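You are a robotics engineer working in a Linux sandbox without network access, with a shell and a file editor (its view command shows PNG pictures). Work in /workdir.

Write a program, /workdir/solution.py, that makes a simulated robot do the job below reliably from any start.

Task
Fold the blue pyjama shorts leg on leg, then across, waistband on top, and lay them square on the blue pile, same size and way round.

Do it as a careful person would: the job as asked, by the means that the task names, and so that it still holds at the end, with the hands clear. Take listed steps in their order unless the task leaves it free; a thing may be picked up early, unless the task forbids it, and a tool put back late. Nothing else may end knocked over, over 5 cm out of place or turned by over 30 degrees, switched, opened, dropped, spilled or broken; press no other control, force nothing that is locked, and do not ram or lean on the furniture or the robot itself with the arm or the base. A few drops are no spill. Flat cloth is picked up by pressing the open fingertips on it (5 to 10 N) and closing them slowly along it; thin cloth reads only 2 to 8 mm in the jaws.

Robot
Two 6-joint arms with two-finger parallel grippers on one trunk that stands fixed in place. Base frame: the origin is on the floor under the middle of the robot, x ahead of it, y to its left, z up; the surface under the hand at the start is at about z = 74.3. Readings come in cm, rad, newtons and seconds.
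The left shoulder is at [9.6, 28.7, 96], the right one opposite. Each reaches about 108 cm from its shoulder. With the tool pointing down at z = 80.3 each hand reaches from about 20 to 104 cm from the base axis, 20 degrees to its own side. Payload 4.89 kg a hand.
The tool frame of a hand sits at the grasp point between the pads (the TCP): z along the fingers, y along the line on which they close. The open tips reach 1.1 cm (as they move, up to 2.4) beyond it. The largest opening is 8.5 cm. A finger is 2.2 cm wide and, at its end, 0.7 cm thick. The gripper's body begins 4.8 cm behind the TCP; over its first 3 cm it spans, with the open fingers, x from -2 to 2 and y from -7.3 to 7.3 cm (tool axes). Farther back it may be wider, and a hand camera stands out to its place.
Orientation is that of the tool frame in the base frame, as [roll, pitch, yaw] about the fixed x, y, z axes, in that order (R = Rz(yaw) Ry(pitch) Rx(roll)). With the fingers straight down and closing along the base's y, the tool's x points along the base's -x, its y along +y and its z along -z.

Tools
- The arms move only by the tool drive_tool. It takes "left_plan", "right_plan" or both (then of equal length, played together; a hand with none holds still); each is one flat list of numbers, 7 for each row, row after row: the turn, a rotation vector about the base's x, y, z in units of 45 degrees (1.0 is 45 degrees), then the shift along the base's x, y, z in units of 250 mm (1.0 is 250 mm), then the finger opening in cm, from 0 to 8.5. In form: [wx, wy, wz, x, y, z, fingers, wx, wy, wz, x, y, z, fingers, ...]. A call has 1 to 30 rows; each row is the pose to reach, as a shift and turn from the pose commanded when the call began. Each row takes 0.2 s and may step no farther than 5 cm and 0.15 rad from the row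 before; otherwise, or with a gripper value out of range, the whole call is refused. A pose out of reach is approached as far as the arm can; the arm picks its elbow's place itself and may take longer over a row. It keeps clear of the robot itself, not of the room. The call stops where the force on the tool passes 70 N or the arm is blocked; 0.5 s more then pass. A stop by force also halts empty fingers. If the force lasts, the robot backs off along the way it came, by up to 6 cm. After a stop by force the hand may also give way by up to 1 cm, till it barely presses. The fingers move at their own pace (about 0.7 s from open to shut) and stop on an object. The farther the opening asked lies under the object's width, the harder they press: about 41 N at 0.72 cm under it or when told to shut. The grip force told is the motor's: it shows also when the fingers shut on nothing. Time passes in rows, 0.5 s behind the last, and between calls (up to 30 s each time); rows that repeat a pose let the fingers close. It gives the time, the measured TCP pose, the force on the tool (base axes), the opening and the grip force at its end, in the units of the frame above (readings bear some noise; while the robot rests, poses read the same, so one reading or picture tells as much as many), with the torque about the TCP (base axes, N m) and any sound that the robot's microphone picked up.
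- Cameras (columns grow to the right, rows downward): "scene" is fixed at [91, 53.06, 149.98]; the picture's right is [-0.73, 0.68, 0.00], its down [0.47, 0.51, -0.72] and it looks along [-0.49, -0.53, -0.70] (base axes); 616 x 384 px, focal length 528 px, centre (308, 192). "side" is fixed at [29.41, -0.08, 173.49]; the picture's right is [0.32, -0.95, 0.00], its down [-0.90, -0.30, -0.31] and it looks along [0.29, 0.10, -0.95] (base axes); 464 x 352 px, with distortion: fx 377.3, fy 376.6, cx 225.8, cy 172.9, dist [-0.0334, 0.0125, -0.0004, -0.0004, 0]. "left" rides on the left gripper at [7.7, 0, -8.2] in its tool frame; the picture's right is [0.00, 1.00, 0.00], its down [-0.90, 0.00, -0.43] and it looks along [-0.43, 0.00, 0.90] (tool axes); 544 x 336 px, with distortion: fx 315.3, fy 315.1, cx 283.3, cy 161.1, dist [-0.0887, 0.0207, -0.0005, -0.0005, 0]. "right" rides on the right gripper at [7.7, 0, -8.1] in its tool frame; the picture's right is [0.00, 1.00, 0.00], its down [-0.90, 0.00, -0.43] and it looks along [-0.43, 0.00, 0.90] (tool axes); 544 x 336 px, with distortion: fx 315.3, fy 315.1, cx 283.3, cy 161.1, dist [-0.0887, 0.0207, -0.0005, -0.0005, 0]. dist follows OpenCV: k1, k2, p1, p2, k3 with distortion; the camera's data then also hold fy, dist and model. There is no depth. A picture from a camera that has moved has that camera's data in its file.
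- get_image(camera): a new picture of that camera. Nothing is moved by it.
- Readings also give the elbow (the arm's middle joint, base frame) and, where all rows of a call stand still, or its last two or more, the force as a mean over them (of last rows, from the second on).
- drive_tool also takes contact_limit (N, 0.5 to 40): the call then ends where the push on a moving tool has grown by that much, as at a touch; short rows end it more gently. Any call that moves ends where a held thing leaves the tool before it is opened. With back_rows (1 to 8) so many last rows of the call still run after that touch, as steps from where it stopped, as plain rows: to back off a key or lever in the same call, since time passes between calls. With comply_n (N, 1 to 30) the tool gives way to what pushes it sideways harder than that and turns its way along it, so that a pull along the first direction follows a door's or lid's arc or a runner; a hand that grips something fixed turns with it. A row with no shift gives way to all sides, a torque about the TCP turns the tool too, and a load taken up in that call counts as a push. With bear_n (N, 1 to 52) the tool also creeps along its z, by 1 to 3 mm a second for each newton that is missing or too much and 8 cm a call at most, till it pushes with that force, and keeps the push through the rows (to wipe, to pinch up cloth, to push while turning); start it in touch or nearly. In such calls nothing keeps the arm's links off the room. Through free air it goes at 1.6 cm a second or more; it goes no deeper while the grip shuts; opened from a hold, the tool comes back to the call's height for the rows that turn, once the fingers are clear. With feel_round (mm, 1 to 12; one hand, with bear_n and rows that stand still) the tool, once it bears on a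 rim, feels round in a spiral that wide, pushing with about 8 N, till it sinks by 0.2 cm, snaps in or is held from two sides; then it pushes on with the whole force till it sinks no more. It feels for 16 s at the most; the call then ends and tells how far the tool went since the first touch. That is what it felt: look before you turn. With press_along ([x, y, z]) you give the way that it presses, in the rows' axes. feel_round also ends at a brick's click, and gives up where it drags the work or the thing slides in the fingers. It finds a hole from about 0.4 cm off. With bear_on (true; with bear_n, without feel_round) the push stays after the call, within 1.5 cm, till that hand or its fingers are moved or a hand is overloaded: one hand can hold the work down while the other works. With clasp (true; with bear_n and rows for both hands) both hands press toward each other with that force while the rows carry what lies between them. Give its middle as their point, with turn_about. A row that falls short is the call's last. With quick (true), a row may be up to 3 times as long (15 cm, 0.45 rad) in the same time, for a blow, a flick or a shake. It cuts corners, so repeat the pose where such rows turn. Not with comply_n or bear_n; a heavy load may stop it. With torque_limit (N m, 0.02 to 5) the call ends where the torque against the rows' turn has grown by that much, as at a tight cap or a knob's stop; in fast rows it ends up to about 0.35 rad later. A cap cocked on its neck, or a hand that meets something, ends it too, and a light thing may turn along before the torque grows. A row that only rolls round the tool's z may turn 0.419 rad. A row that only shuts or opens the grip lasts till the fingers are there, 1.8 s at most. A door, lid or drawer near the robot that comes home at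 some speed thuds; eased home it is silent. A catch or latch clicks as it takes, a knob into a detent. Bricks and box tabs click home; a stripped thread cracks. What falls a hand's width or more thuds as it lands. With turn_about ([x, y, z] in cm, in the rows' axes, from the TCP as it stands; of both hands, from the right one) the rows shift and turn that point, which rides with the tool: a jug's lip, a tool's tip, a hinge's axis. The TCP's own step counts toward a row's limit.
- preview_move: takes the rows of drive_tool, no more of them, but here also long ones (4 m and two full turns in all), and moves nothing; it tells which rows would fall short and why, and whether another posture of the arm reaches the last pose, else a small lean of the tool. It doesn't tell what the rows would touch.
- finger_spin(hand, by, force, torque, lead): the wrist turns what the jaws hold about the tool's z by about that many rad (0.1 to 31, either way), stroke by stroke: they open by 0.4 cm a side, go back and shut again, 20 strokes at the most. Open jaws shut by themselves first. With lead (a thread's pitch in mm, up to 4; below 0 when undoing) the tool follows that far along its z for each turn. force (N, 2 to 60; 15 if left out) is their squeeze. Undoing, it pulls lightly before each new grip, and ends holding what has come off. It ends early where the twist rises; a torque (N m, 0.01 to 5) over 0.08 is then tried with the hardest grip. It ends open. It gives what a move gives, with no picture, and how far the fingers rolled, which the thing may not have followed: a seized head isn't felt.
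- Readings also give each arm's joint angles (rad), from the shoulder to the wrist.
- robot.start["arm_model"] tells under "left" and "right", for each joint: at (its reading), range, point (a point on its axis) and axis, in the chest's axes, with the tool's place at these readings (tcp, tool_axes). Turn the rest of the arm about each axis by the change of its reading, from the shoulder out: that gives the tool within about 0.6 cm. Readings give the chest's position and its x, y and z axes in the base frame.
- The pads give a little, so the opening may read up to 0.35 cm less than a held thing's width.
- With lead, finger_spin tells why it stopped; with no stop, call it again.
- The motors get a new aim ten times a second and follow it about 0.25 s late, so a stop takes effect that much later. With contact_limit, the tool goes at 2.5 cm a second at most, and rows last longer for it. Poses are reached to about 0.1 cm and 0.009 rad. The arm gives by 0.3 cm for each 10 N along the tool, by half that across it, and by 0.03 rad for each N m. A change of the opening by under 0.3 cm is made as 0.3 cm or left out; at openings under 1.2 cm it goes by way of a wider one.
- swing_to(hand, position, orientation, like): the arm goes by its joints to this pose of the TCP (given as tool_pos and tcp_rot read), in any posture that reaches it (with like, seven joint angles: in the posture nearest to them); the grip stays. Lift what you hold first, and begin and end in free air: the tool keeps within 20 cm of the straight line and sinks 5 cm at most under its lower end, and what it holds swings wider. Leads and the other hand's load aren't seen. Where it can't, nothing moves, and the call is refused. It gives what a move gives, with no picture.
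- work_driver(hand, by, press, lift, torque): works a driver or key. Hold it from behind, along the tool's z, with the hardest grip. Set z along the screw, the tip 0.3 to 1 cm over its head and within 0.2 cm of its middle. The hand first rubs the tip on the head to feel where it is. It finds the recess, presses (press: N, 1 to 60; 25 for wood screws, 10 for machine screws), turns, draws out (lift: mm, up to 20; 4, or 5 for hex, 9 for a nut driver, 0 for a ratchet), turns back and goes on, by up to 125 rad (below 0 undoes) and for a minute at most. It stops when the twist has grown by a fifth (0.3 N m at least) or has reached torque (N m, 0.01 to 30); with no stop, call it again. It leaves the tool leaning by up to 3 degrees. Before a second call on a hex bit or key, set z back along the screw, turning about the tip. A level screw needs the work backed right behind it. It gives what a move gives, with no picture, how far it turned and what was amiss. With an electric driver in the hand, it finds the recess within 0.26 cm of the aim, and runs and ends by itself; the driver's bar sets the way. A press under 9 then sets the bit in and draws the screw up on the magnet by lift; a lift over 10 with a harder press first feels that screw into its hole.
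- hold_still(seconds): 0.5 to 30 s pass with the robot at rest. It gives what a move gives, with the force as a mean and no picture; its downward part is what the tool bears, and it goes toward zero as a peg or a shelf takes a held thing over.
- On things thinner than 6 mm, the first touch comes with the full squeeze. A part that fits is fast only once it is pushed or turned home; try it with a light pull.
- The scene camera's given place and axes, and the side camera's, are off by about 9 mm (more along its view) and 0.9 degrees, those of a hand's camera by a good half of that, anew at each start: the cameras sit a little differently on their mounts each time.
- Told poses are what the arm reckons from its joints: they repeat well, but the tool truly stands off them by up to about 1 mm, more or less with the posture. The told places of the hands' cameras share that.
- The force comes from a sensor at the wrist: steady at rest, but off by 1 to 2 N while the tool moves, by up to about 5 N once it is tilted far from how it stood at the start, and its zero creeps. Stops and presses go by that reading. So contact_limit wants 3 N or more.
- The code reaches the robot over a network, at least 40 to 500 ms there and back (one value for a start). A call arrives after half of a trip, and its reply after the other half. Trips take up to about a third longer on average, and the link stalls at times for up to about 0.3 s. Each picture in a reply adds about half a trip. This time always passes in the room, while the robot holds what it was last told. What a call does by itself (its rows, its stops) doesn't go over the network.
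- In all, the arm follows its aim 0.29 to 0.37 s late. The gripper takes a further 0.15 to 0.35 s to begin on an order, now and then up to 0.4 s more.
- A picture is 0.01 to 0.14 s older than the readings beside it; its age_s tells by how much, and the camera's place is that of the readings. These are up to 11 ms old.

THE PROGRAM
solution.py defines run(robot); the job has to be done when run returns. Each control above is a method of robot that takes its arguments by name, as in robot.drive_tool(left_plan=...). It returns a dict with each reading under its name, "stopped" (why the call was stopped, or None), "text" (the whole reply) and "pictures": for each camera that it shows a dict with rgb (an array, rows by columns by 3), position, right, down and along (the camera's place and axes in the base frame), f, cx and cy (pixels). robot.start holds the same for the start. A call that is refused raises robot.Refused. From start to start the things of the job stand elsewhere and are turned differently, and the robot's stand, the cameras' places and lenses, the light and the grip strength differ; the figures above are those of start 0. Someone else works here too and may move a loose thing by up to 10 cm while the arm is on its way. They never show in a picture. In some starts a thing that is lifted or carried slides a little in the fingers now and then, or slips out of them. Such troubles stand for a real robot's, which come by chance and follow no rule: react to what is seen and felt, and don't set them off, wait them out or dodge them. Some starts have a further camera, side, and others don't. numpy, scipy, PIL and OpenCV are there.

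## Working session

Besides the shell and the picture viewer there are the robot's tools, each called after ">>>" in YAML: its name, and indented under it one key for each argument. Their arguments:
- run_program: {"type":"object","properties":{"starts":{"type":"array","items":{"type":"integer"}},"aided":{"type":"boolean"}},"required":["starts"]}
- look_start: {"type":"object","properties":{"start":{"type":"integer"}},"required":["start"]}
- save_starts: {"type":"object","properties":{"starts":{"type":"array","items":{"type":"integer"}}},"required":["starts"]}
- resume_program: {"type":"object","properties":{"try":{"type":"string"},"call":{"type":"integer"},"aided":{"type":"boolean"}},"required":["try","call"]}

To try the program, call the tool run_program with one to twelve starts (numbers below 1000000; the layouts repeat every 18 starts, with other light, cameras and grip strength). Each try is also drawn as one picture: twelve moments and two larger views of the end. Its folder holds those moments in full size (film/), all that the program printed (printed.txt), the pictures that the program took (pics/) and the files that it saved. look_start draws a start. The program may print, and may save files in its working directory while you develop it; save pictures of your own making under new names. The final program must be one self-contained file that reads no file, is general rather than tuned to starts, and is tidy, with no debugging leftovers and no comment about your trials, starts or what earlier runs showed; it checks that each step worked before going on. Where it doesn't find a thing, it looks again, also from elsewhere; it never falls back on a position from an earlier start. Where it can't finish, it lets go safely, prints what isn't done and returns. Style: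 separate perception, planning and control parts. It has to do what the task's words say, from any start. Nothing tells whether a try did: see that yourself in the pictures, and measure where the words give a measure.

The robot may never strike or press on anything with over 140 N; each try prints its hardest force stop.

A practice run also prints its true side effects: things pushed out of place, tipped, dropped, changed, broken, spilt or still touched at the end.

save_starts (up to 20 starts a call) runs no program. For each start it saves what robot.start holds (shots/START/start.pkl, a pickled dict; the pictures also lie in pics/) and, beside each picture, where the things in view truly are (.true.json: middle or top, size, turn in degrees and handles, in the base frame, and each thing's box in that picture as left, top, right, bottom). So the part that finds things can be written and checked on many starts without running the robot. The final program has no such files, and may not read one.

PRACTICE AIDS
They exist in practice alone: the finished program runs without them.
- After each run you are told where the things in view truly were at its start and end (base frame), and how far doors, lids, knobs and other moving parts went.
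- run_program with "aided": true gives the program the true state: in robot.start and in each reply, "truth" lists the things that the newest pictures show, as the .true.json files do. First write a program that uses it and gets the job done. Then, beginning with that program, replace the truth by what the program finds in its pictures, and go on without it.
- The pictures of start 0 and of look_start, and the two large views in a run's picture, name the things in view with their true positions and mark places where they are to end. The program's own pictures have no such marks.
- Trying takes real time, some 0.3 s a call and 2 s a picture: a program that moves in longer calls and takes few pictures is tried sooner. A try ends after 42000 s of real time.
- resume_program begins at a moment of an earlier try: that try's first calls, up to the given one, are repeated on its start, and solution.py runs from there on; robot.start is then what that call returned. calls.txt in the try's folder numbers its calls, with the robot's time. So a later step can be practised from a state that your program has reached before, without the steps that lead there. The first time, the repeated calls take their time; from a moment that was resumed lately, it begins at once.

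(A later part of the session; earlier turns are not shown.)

```bash
cd /workdir; ls dev dev/src; wc -l dev/src/*
```

```text
dev:
a.txt
b.txt
base.py
chain.py
core.py
dry.py
e1.py
e10.py
e11.py
e12.py
e13.py
e14.py
e15.py
e2.py
e3.py
e4.py
e5.py
e6.py
e7.py
e8.py
e9.py
ed.py
fin.py
hook.py
last.py
lay.pkl
lg.py
lib.py
lib2.py
m.jpg
m.py
m1.jpg
mk.py
mkr.py
o.py
ort.py
p.py
raw.py
scene0.jpg
scene1.jpg
sd.py
sheet.py
side0.jpg
side1.jpg
src
src_009
src_011
src_029
src_030
src_032
src_033
t1.py
t10.py
t11.py
t12.py
t13.py
t14.py
t2.py
t3.py
t4.py
t5.py
t6.py
t7.py
t8.py
t9.py
tail.py
truths.py
vis.py
why.py
x.py
x2.py

dev/src:
1_model.py
2_perception.py
3_planning.py
4_control.py
5_task.py
6_run.py
  169 dev/src/1_model.py
  364 dev/src/2_perception.py
  361 dev/src/3_planning.py
  144 dev/src/4_control.py
  368 dev/src/5_task.py
   11 dev/src/6_run.py
 1417 total
```

```bash
cd /workdir/dev; cat src/1_model.py src/2_*.py
```

```text
"""Fold the pyjama shorts leg on leg, then across, and lay them on the pile.

Lengths are in cm, angles in degrees, forces in newtons; places are in the base frame.
"""
from contextlib import suppress
from dataclasses import dataclass
from itertools import islice, product

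import cv2
import numpy as np
from scipy.optimize import least_squares
from scipy.spatial import cKDTree
from scipy.spatial.transform import Rotation

HANDS = ("left", "right")
OTHER = {"left": "right", "right": "left"}
SIDE = {"left": 1, "right": -1}


class Setback(Exception):
    """A step did not have the effect that it should have had."""


class NotInView(Setback):
    """No picture shows what was looked for."""


# ======================================================================================
# Geometry, and models of the garment and the robot
# ======================================================================================

def unit(v):
    return v / np.linalg.norm(v, axis=-1, keepdims=True)


def distance(p, q):
    return np.linalg.norm(np.subtract(p, q), axis=-1)


def toward(angle):
    return np.array([np.cos(np.radians(angle)), np.sin(np.radians(angle))])


def bearing(v):
    return np.degrees(np.arctan2(v[1], v[0]))


def wrap(angle, about=0.0):
    return (angle - about + 180) % 360 - 180 + about


@dataclass
class Frame:
    """A place and a heading on the table. Its axes are 'ahead' and 'left'."""
    origin: np.ndarray
    heading: float

    @property
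    def axes(self):
        return np.array([toward(self.heading), toward(self.heading + 90)])

    def world(self, points):
        return self.origin + np.asarray(points) @ self.axes

    def local(self, points):
        return (points - self.origin) @ self.axes.T

    def moved(self, ahead, left=0.0, turn=0.0):
        return Frame(self.world((ahead, left)), self.heading + turn)

    def blend(self, other, share):
        return Frame(self.origin + share * (other.origin - self.origin),
                     self.heading + share * wrap(other.heading - self.heading))


def trace(polygon, spacing=0.2):
    """Evenly spaced points round a polygon."""
    return np.vstack([np.linspace(p, q, int(distance(p, q) / spacing) + 1, endpoint=False)
                      for p, q in zip(polygon, np.roll(polygon, -1, axis=0))])


# The outline of folded shorts, from the corner where the waistband meets the lengthwise fold.
# 'Ahead' points from the cross fold to the waistband.
FOLDED = np.array([(0, 0), (-0.2, -19.1), (-4, -19.2), (-7.2, -21), (-7.1, -28.7), (-8.4, -30.3),
                   (-23.5, -29), (-27, -27.4), (-27.5, -25), (-26.6, 0.2)])
FOLDED_MIDDLE = (-13.5, -15.2)
FOLDED_WIDTH = 31.5
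PILE_HEIGHT = 3.0
LENGTH = 47.0           # from the waistband to the hems
CROSS_FOLD = 26.5       # from the waistband
HEM_TO_HEM = 64.0       # between the hands, when they hold the outer hem corners taut

# A pose is an array: the point between the fingertips, the yaw (at 0 the camera is on the
# robot's side of the hand), the lean (where the fingers point, as a level vector in degrees)
# and the opening.
XY, Z, TIP, YAW, LEAN, GAP = slice(0, 2), 2, slice(0, 3), 3, slice(4, 6), 6
OPEN = 8.5
DOWN = np.diag([-1.0, 1.0, -1.0])
CAMERA = np.array([7.7, 0.0, -8.2])
ARM_BASE = {hand: np.array([6.0, 42.0 * SIDE[hand], 96.0]) for hand in HANDS}
UPPER_ARM, FOREARM, WRIST_OFFSET, WRIST_LINK, TOOL_LENGTH = 42.5, 39.2, 13.4, 10.0, 24.2


def pose(xy, z, yaw, lean=(0, 0), gap=0.0):
    return np.array([*xy, z, yaw, *lean, gap], float)


def shifted(old, by=(0, 0), up=0.0, gap=None):
    return pose(old[XY] + by, old[Z] + up, old[YAW], old[LEAN], old[GAP] if gap is None else gap)


def tip_reach(gap):
    """How far the fingertips stand beyond the TCP; they swing on a parallel linkage."""
    return np.sqrt(5.7 ** 2 - (gap / 2 - 0.6) ** 2) - 3.3


def lean_matrix(lean):
    return Rotation.from_rotvec(lean @ [[0, -1, 0], [1, 0, 0]], degrees=True).as_matrix()


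def tool_frame(poses):
    """TCP and tool axes of one pose or of many."""
    yaw = Rotation.from_rotvec(poses[..., YAW, None] * [0, 0, 1], degrees=True).as_matrix()
    axes = lean_matrix(poses[..., LEAN]) @ yaw @ DOWN
    return poses[..., TIP] - axes[..., 2] * tip_reach(poses[..., GAP, None]), axes


def arm_bearing(hand, xy):
    """Direction of the plane in which an arm bends when its wrist is over xy."""
    way = (xy - ARM_BASE[hand][XY]).T
    return bearing(way) + SIDE[hand] * np.degrees(np.arcsin(np.minimum(1, WRIST_OFFSET / np.hypot(*way))))


def pose_of_tool(hand, tcp, axes, gap):
    fingers = axes[:, 2]
    lean = toward(bearing(fingers)) * np.degrees(np.arccos(np.clip(-fingers[Z], -1, 1)))
    yaw = bearing(-(lean_matrix(lean).T @ axes)[:, 0])
    tip = tcp + fingers * tip_reach(gap)
    return pose(tip[XY], tip[Z], wrap(yaw, arm_bearing(hand, tip[XY])), lean, gap)


class Posture:
    """An arm at a series of poses: its stretch, its wrist roll, and its body as balls."""

    def __init__(self, hand, poses):
        tcp, axes = tool_frame(np.atleast_2d(poses))
        base, fingers, up = ARM_BASE[hand], axes[..., 2], np.array([0.0, 0.0, 1.0])
        wrist = tcp - TOOL_LENGTH * fingers
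        out = np.c_[toward(arm_bearing(hand, wrist[:, XY])).T, np.zeros(len(wrist))]
        outboard = SIDE[hand] * np.cross(up, out)
        link = SIDE[hand] * unit(np.cross(fingers, outboard))
        knuckle = wrist - WRIST_LINK * link
        cuff = knuckle + WRIST_OFFSET * outboard
        self.stretch = distance(cuff, base)
        self.roll = np.degrees(np.arctan2((link * axes[..., 1]).sum(1), -(link * axes[..., 0]).sum(1)))
        bend = (UPPER_ARM ** 2 + self.stretch ** 2 - FOREARM ** 2) / (2 * UPPER_ARM * self.stretch)
        rise = np.arcsin((cuff - base)[:, Z] / self.stretch) + np.arccos(np.clip(bend, -1, 1))
        elbow = base + UPPER_ARM * (np.cos(rise)[:, None] * out + np.sin(rise)[:, None] * up)
        camera = tcp + axes @ CAMERA
        links = [(base - WRIST_OFFSET * outboard, elbow - WRIST_OFFSET * outboard, 6.0, 9),
                 (elbow - (WRIST_OFFSET + 2) * outboard, elbow, 6.6, 4),
                 (elbow, cuff, 5.0, 9),
                 (cuff + 2 * outboard, knuckle, 4.5, 4),
                 (knuckle - 2 * link, wrist, 4.5, 4),
                 (wrist - 2 * fingers, tcp - 9 * fingers, 4.5, 5),
                 (tcp + axes @ [0, -5, -6], tcp + axes @ [0, 5, -6], 2.5, 4),
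                 (camera, camera - 2 * fingers, 3.0, 2)]
        self.balls = np.concatenate([np.linspace(p, q, n, axis=1) for p, q, _, n in links], axis=1)
        self.radii = np.concatenate([np.full(n, radius) for _, _, radius, n in links])


# ======================================================================================
# Perception
# ======================================================================================

def disc(radius):
    return cv2.getStructuringElement(cv2.MORPH_ELLIPSE, (2 * radius + 1, 2 * radius + 1))


def grid(low, high, cell):
    x, y = np.meshgrid(np.arange(low[0], high[0], cell), np.arange(low[1], high[1], cell),
                       indexing="ij")
    return np.dstack([x, y])


class View:
    """A picture from a hand camera: where it shows cloth, and where the robot is in the way."""

    def __init__(self, picture, hand, poses, mount):
        self.lens = np.array([[picture["f"], 0, picture["cx"]],
                              [0, picture.get("fy", picture["f"]), picture["cy"]], [0, 0, 1]], float)
        self.distortion = np.array(picture.get("dist", np.zeros(5)), float)
        self.told_eye = np.array(picture["position"], float)
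        self.told_axes = np.column_stack([picture[k] for k in ("right", "down", "along")])
        self.correct(mount)
        self.hand = hand
        rgb = cv2.GaussianBlur(picture["rgb"].astype(np.float32), (0, 0), 0.8)
        pale = rgb[rgb[..., 0] >= np.percentile(rgb[..., 0], 90)]
        self.rgb = rgb / np.median(pale, axis=0)
        red, blue = self.rgb[..., 0], self.rgb[..., 2]
        self.cloth = cv2.morphologyEx(np.uint8(blue - red > 0.16 * (blue + red + 0.05)),
                                      cv2.MORPH_OPEN, disc(1))
        self.clear = self._clear_of_robot(hand, poses, doubt=0.4 if mount.any() else 0.8)

    def correct(self, mount):
        """Allow for the camera's shift and turn on its mount."""
        self.eye = self.told_eye + self.told_axes @ mount[:3]
        self.axes = self.told_axes @ Rotation.from_rotvec(mount[3:], degrees=True).as_matrix()

    def _clear_of_robot(self, hand, poses, doubt):
        clear = np.zeros_like(self.cloth)
        clear[2:-2, 2:-2] = 1
        tcp, axes = tool_frame(poses[hand])
        gap = poses[hand][GAP]
        for side in (1, -1):
            finger = [(x, side * (gap / 2 + y), z)
                      for z, half, thick in ((tip_reach(gap) + doubt, 1.1, 1.0), (-5, 1.8, 3.2))
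                      for x in (-half - doubt, half + doubt) for y in (-doubt, thick + doubt)]
            pixels = self.project(tcp + finger @ axes.T)
            cv2.fillConvexPoly(clear, cv2.convexHull(pixels.astype(np.int32)), 0)
        arm = Posture(OTHER[hand], poses[OTHER[hand]])
        shell = unit(np.array([d for d in product((-1.0, 0, 1), repeat=3) if any(d)]))
        for ball, radius in zip(arm.balls[0], arm.radii + 1):
            if (ball - self.eye) @ self.axes[:, 2] > radius + 3:
                pixels = self.project(ball + radius * shell)
                cv2.fillConvexPoly(clear, cv2.convexHull(pixels.astype(np.int32)), 0)
        return clear

    def project(self, points):
        seen = (points - self.eye) @ self.axes
        x, y = np.moveaxis(np.clip(seen[..., :2] / np.maximum(seen[..., 2:], 1e-3), -2, 2), -1, 0)
        k1, k2, p1, p2, k3 = self.distortion
        r = x * x + y * y
        gain = 1 + r * (k1 + r * (k2 + r * k3))
        bent = np.stack([x * gain + 2 * p1 * x * y + p2 * (r + 2 * x * x),
                         y * gain + 2 * p2 * x * y + p1 * (r + 2 * y * y)], axis=-1)
        return bent * self.lens.diagonal()[:2] + self.lens[:2, 2]

    def sample(self, image, places, z):
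        """The image's values at a grid of places on the level z."""
        pixels = self.project(np.dstack([places, np.full(places.shape[:2], z)]))
        return cv2.remap(np.float32(image), np.float32(pixels), None, cv2.INTER_LINEAR)

    def edge_rays(self):
        """Rays in the camera's axes to the visible edges of cloth."""
        edge = self.cloth - cv2.erode(self.cloth, disc(1))
        rows, columns = np.nonzero(edge & cv2.erode(self.clear, disc(2)))
        if len(rows) < 50:
            return np.empty((0, 3))
        flat = cv2.undistortPoints(np.float64(np.c_[columns, rows])[:, None], self.lens, self.distortion)
        return np.c_[flat[:, 0], np.ones(len(flat))]

    def locate(self, rays, z):
        rays = rays @ self.axes.T
        return self.eye[XY] + rays[:, XY] * (z - self.eye[Z]) / rays[:, Z, None]


def estimate_mount(groups, z):
    """A camera's error on its mount. The views of a group share their eye, so they must agree."""
    groups = [[(view, view.edge_rays()) for view in group] for group in groups]
    pairs = [(a, b) for group in groups for a, b in product(group, group)
             if a is not b and len(a[1]) and len(b[1])]
    mount = np.zeros(6)

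    def misfit(trial, matches):
        errors = [trial / 0.5]
        for view, rays, other, other_rays, normals in matches:
            view.correct(trial)
            other.correct(trial)
            errors.append(3 * ((view.locate(rays, z) - other.locate(other_rays, z)) * normals).sum(1))
        return np.concatenate(errors)

    for gate in (2.5, 1.5, 0.8, 0.4, 0.25):
        matches = []
        for (view, rays), (other, other_rays) in pairs:
            view.correct(mount)
            other.correct(mount)
            points, edge = view.locate(rays[::4], z), other.locate(other_rays, z)
            gaps, near = cKDTree(edge).query(points, k=12)
            shared = other.sample(other.clear, points[None], z)[0] > 0.9
            good = shared & (gaps[:, 0] < gate)
            if good.sum() < 0.4 * shared.sum() - 5:
                raise Setback("the pictures for the calibration disagree")
            spread = edge[near[good]] - edge[near[good]].mean(1, keepdims=True)
            normals = np.linalg.eigh(spread.transpose(0, 2, 1) @ spread)[1][..., 0]
            matches.append((view, rays[::4][good], other, other_rays[near[good, 0]], normals))
        mount = least_squares(misfit, mount, args=(matches,)).x
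    return mount


@dataclass
class Corner:
    tip: np.ndarray
    inward: float       # bearing of the bisector
    angle: float        # between the two edges

    def inset(self, depth):
        return self.tip + depth * toward(self.inward)


@dataclass
class Patch:
    """A connected piece of cloth as seen from above."""
    points: np.ndarray  # fill it, one to a cell
    edge: np.ndarray    # those on its visible outline
    whole: bool         # no part of the outline is hidden
    CELL = 0.2

    @property
    def area(self):
        return len(self.points) * self.CELL ** 2

    @property
    def middle(self):
        return self.points.mean(0)

    def corner(self, outward, near=None, within=14):
        """The corner that stands out farthest along a bearing."""
        points = self.points if near is None else self.points[distance(self.points, near) < within]
        if len(points) == 0:
            raise Setback("the corner is not where it was")
        for _ in range(2):
            extent = points @ toward(outward)
            tip = points[(extent > extent.max() - 0.3) & (distance(points, points[extent.argmax()]) < 2)].mean(0)
            around = self.points[distance(self.points, tip) < 6]
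            outward = bearing(tip - around.mean(0))
            points = around[distance(around, tip) < 3]
        return Corner(tip, wrap(outward + 180), 360 * len(around) * self.CELL ** 2 / (np.pi * 6 ** 2))

    def corner_again(self, old):
        """A corner that was seen before; it is sought farther afield if it has left its place."""
        corner = self.corner(old.inward + 180, old.tip, within=4 + distance(self.points, old.tip).min())
        if distance(corner.tip, old.tip) < 3 and corner.angle < 200:
            return corner
        return self.corner(old.inward + 180, old.tip)

    def sharp_corner(self, outward):
        """A corner along a bearing; where a plain edge faces that way, one of its ends."""
        return min((self.corner(outward + turn) for turn in (0, 20, -20, 40, -40)),
                   key=lambda corner: max(corner.angle, 135))


def find_patches(views, z, middle, radius, without=None):
    """The pieces of cloth round a place, largest first; a polygon may be left out."""
    low = np.asarray(middle) - radius
    places = grid(low, low + 2 * np.asarray(radius), Patch.CELL)
    votes, weights = np.zeros(places.shape[:2]), np.zeros(places.shape[:2])
    for view in views:
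        cloth, clear = np.moveaxis(view.sample(np.dstack([view.cloth, view.clear]), places, z), -1, 0)
        slant = distance(places, view.eye[XY]) / (view.eye[Z] - z)
        weight = (clear > 0.99) / (0.1 + slant ** 2) ** 2
        votes += weight * cloth
        weights += weight
    mask = np.uint8(votes > weights / 2)
    if without is not None:
        cv2.fillPoly(mask, [np.int32((without - low)[:, ::-1] / Patch.CELL)], 0)
    mask = cv2.morphologyEx(mask, cv2.MORPH_OPEN, disc(1))
    hidden = cv2.dilate(np.uint8(weights == 0), disc(2), borderType=cv2.BORDER_CONSTANT, borderValue=1)
    patches = []
    for contour in cv2.findContours(mask, cv2.RETR_EXTERNAL, cv2.CHAIN_APPROX_NONE)[0]:
        if cv2.contourArea(contour) * Patch.CELL ** 2 > 20:
            inside = cv2.drawContours(np.zeros_like(mask), [contour], 0, 1, cv2.FILLED) & mask
            rim = contour[:, 0, 1], contour[:, 0, 0]
            seen = hidden[rim] == 0
            patches.append(Patch(places[inside > 0], places[rim][seen], seen.mean() > 0.98))
    return sorted(patches, key=lambda patch: -patch.area)


def fit_outline(outline, patch, headings=range(0, 360, 30)):
    """The frame that lays a model outline best on a patch, and the mean gap that remains."""
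    model, edge = trace(outline, 0.7), cKDTree(patch.edge)
    fits = []
    for heading in headings:
        frame = Frame(np.zeros(2), heading)
        frame.origin = patch.middle - frame.world(model.mean(0))
        for scale in np.geomspace(6, 0.5, 30):
            gaps, near = edge.query(frame.world(model))
            weight = 1 / (1 + (gaps / scale) ** 2)
            centre, target = (np.average(p, axis=0, weights=weight) for p in (model, patch.edge[near]))
            m = (weight * (model - centre).T) @ (patch.edge[near] - target)
            frame = Frame(np.zeros(2), bearing([m[0, 0] + m[1, 1], m[0, 1] - m[1, 0]]))
            frame.origin = target - frame.world(centre)
        fits.append((frame, np.minimum(gaps, 3).mean()))
    return min(fits, key=lambda fit: fit[1])


def find_pile(views, z, near):
    """The frame of the pile's outline, or None if no patch near that place has it."""
    fits = [fit_outline(FOLDED, patch) for patch in find_patches(views, z, near, (32, 32)) if patch.area > 500]
    log("pilefit", [fit[1] for fit in fits])
    return next((frame for frame, misfit in fits if misfit < 0.8), None)


def find_pinch_spots(shorts, offset):
    """Places well inside a heap, from one side of it to its middle."""
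    depth = cKDTree(shorts.edge).query(shorts.points)[0]
    inner = shorts.points[depth >= min(2, depth.max())]
    return inner[cKDTree(inner).query(shorts.middle + np.outer((1, 0.7, 0), offset))[1]]


def find_wide_corners(shorts, heading):
    """Two corners of shorts that lie stretched along a diagonal: the apex ahead, and the end far from it."""
    corners = {hand: shorts.corner(heading + 100 * SIDE[hand]) for hand in HANDS}
    apex = shorts.corner(heading)
    corners[min(HANDS, key=lambda hand: distance(corners[hand].tip, apex.tip))] = apex
    return corners


def find_outer_hems(shorts, heading):
    return {hand: shorts.corner(heading + 125 * SIDE[hand]) for hand in HANDS}


def find_waist_corners(shorts, heading):
    """The ends of a straight edge ahead that is as long as the waistband, or None."""
    outline = cKDTree(shorts.edge)
    for turn in (0, 15, -15, 30, -30):
        near = shorts.middle + 15 * toward(heading + turn)
        corners = {hand: shorts.corner(heading + turn + 22 * SIDE[hand], near, within=26) for hand in HANDS}
        left, right = corners.values()
        if (33 < distance(left.tip, right.tip) < 42 and max(left.angle, right.angle) < 145
                and outline.query(np.linspace(left.tip, right.tip))[0].max() < 3):
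            return corners
    return None


def find_waistband(shorts, heading):
    """The frame at the top of the open shorts' line of symmetry, or None if no waistband lies there."""
    outline, best, axis = cKDTree(shorts.edge), 0.8, None
    for turn in np.arange(-36, 37, 1.5):
        frame = Frame(shorts.middle, heading + turn)
        edge = frame.local(shorts.edge[::3])
        band, hips, rim = (edge[edge[:, 0] > edge[:, 0].max() - depth] for depth in (3.5, 8, 12))
        if np.ptp(band[:, 1]) < 27 or not 33 < np.ptp(hips[:, 1]) < 48:
            continue
        for left in (rim[:, 1].min() + rim[:, 1].max()) / 2 + np.arange(-1.5, 1.6, 0.25):
            misfit = np.minimum(outline.query(frame.world(rim * (1, -1) + (0, 2 * left)))[0], 1.5).mean()
            if misfit < best:
                best, axis = misfit, frame.moved(0, left)
    if not axis:
        return None
    along, across = axis.local(shorts.points).T
    return axis.moved(along[np.abs(across) < 3].max())


def find_inner_hems(shorts, waist):
    """The inner corners of the parted legs' hems, or None unless both stand out below the crotch."""
    along, across = waist.local(shorts.points).T
    crotch = along[np.abs(across) < 2].min()
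    corners = {}
    for hand in HANDS:
        side = SIDE[hand] * across
        depth = np.where((side > 4) & (side < 24), crotch - along - 0.15 * (side - 15), 0)
        corners[hand] = shorts.corner(waist.heading + 180, shorts.points[depth.argmax()], within=3)
        log("inner", depth.max(), waist.local(corners[hand].tip), wrap(corners[hand].inward - waist.heading), corners[hand].angle)
        if waist.local(corners[hand].tip)[0] > crotch - 2.5 or corners[hand].angle > 155:
            return None
    return corners


def find_joined_hems(shorts, joint):
    """The frame between those corners, or None unless they lie side by side round a frame."""
    local, tips = joint.local(shorts.points), []
    for side in (1, -1):
        near = local[(side * local[:, 1] > 0) & (np.abs(local).max(1) < 8)]
        if len(near) == 0:
            return None
        tips.append(near[(near @ (1, 0.5 * side)).argmin()])
    left, right = tips
    log("# tips", left.round(1), right.round(1))
    if abs(left[0] - right[0]) > 3.5 or left[1] - right[1] > 7:
        return None
    return joint.moved(max(left[0], right[0]), (left[1] + right[1]) / 2)


def find_long_fold(shorts, heading):
    """The frame at the waist end of the fold, or None unless the shorts lie neatly leg on leg."""
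    top, bottom = (shorts.corner(heading + turn).tip for turn in (45, 135))
    fold = Frame(top, bearing(top - bottom))
    along, across = fold.local(shorts.points).T
    log("# halved", round(shorts.area), distance(top, bottom).round(1))
    if not (1070 < shorts.area < 1340 and 42 < distance(top, bottom) < 51):
        return None
    hollow = -min(across[np.abs(along + way) < 1].max() for way in range(3, 40, 3))
    log("#", hollow.round(1), np.ptp(across[along > -4]).round(1), np.ptp(across).round(1))
    return fold if hollow < 1.5 and 16.5 < np.ptp(across[along > -4]) < 23 and 25 < np.ptp(across) < 30 else None


def lies_square(stack, pile):
    """Whether the outline of pile and shorts together is still that of the pile."""
    outline = pile.local(stack.edge)
    beyond = np.r_[outline.max(0) - FOLDED.max(0), FOLDED.min(0) - outline.min(0)]
    log("# beyond", beyond.round(1))
    return np.abs(beyond).max() < 2.8


def find_table_edges(views, z, inside):
    """The table's front edge as a frame that points across the table, and the table's depth."""
    places = grid((5, inside[1] - 50), (150, inside[1] + 50), 0.5)
    front, back = [], []
    for view in views:
        usable = view.clear & (1 - cv2.dilate(view.cloth, disc(14)))
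        shade, seen = np.moveaxis(view.sample(np.dstack([view.rgb[..., 2], usable]), places, z), -1, 0)
        step = np.abs(np.log((shade[4:] + 0.02) / (shade[:-4] + 0.02))) > 0.2
        step &= (seen[4:] > 0.99) & (seen[:-4] > 0.99)
        for column in range(places.shape[1]):
            hits = places[2:-2, column][step[:, column]]
            front.extend(hits[hits[:, 0] < inside[0]][-1:] - [1, 0])
            back.extend(hits[hits[:, 0] > inside[0]][:1] + [1, 0])
    if min(len(front), len(back)) < 60:
        raise Setback("the table's edges are not in view")

    def best_line(points, heading):
        offsets = np.sort(np.array(points) @ toward(heading))
        counts = np.searchsorted(offsets, offsets + 1.5) - np.arange(len(offsets))
        return counts.max(), heading, offsets[counts.argmax() + counts.max() // 2]

    _, heading, offset = max(best_line(front, heading) for heading in np.arange(-30, 30, 0.5))
    return Frame(offset * toward(heading), heading), best_line(back, heading)[2] - offset


def find_plants(views, z, front, depth):
    """Places on the table above which every view that covers them shows leaves."""
    places = front.world(grid((0, -110), (depth, 130), 1.0))
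    free = np.zeros(places.shape[:2], bool)
    leafy = {hand: free.copy() for hand in HANDS}
    for view in views:
        red, green, blue = np.moveaxis(cv2.blur(view.rgb, (5, 5)), -1, 0)
        leaves = np.uint8((green > 1.25 * blue) & (green > red) & (blue < 0.3))
        leaves = cv2.dilate(cv2.morphologyEx(leaves, cv2.MORPH_OPEN, disc(1)), disc(6))
        hit, seen = np.moveaxis(view.sample(np.dstack([leaves, view.clear]), places, z + 20), -1, 0)
        leafy[view.hand] |= (seen > 0.99) & (hit > 0.5)
        free |= (seen > 0.99) & (hit < 0.5)
    return places[leafy["left"] & leafy["right"] & ~free]
```

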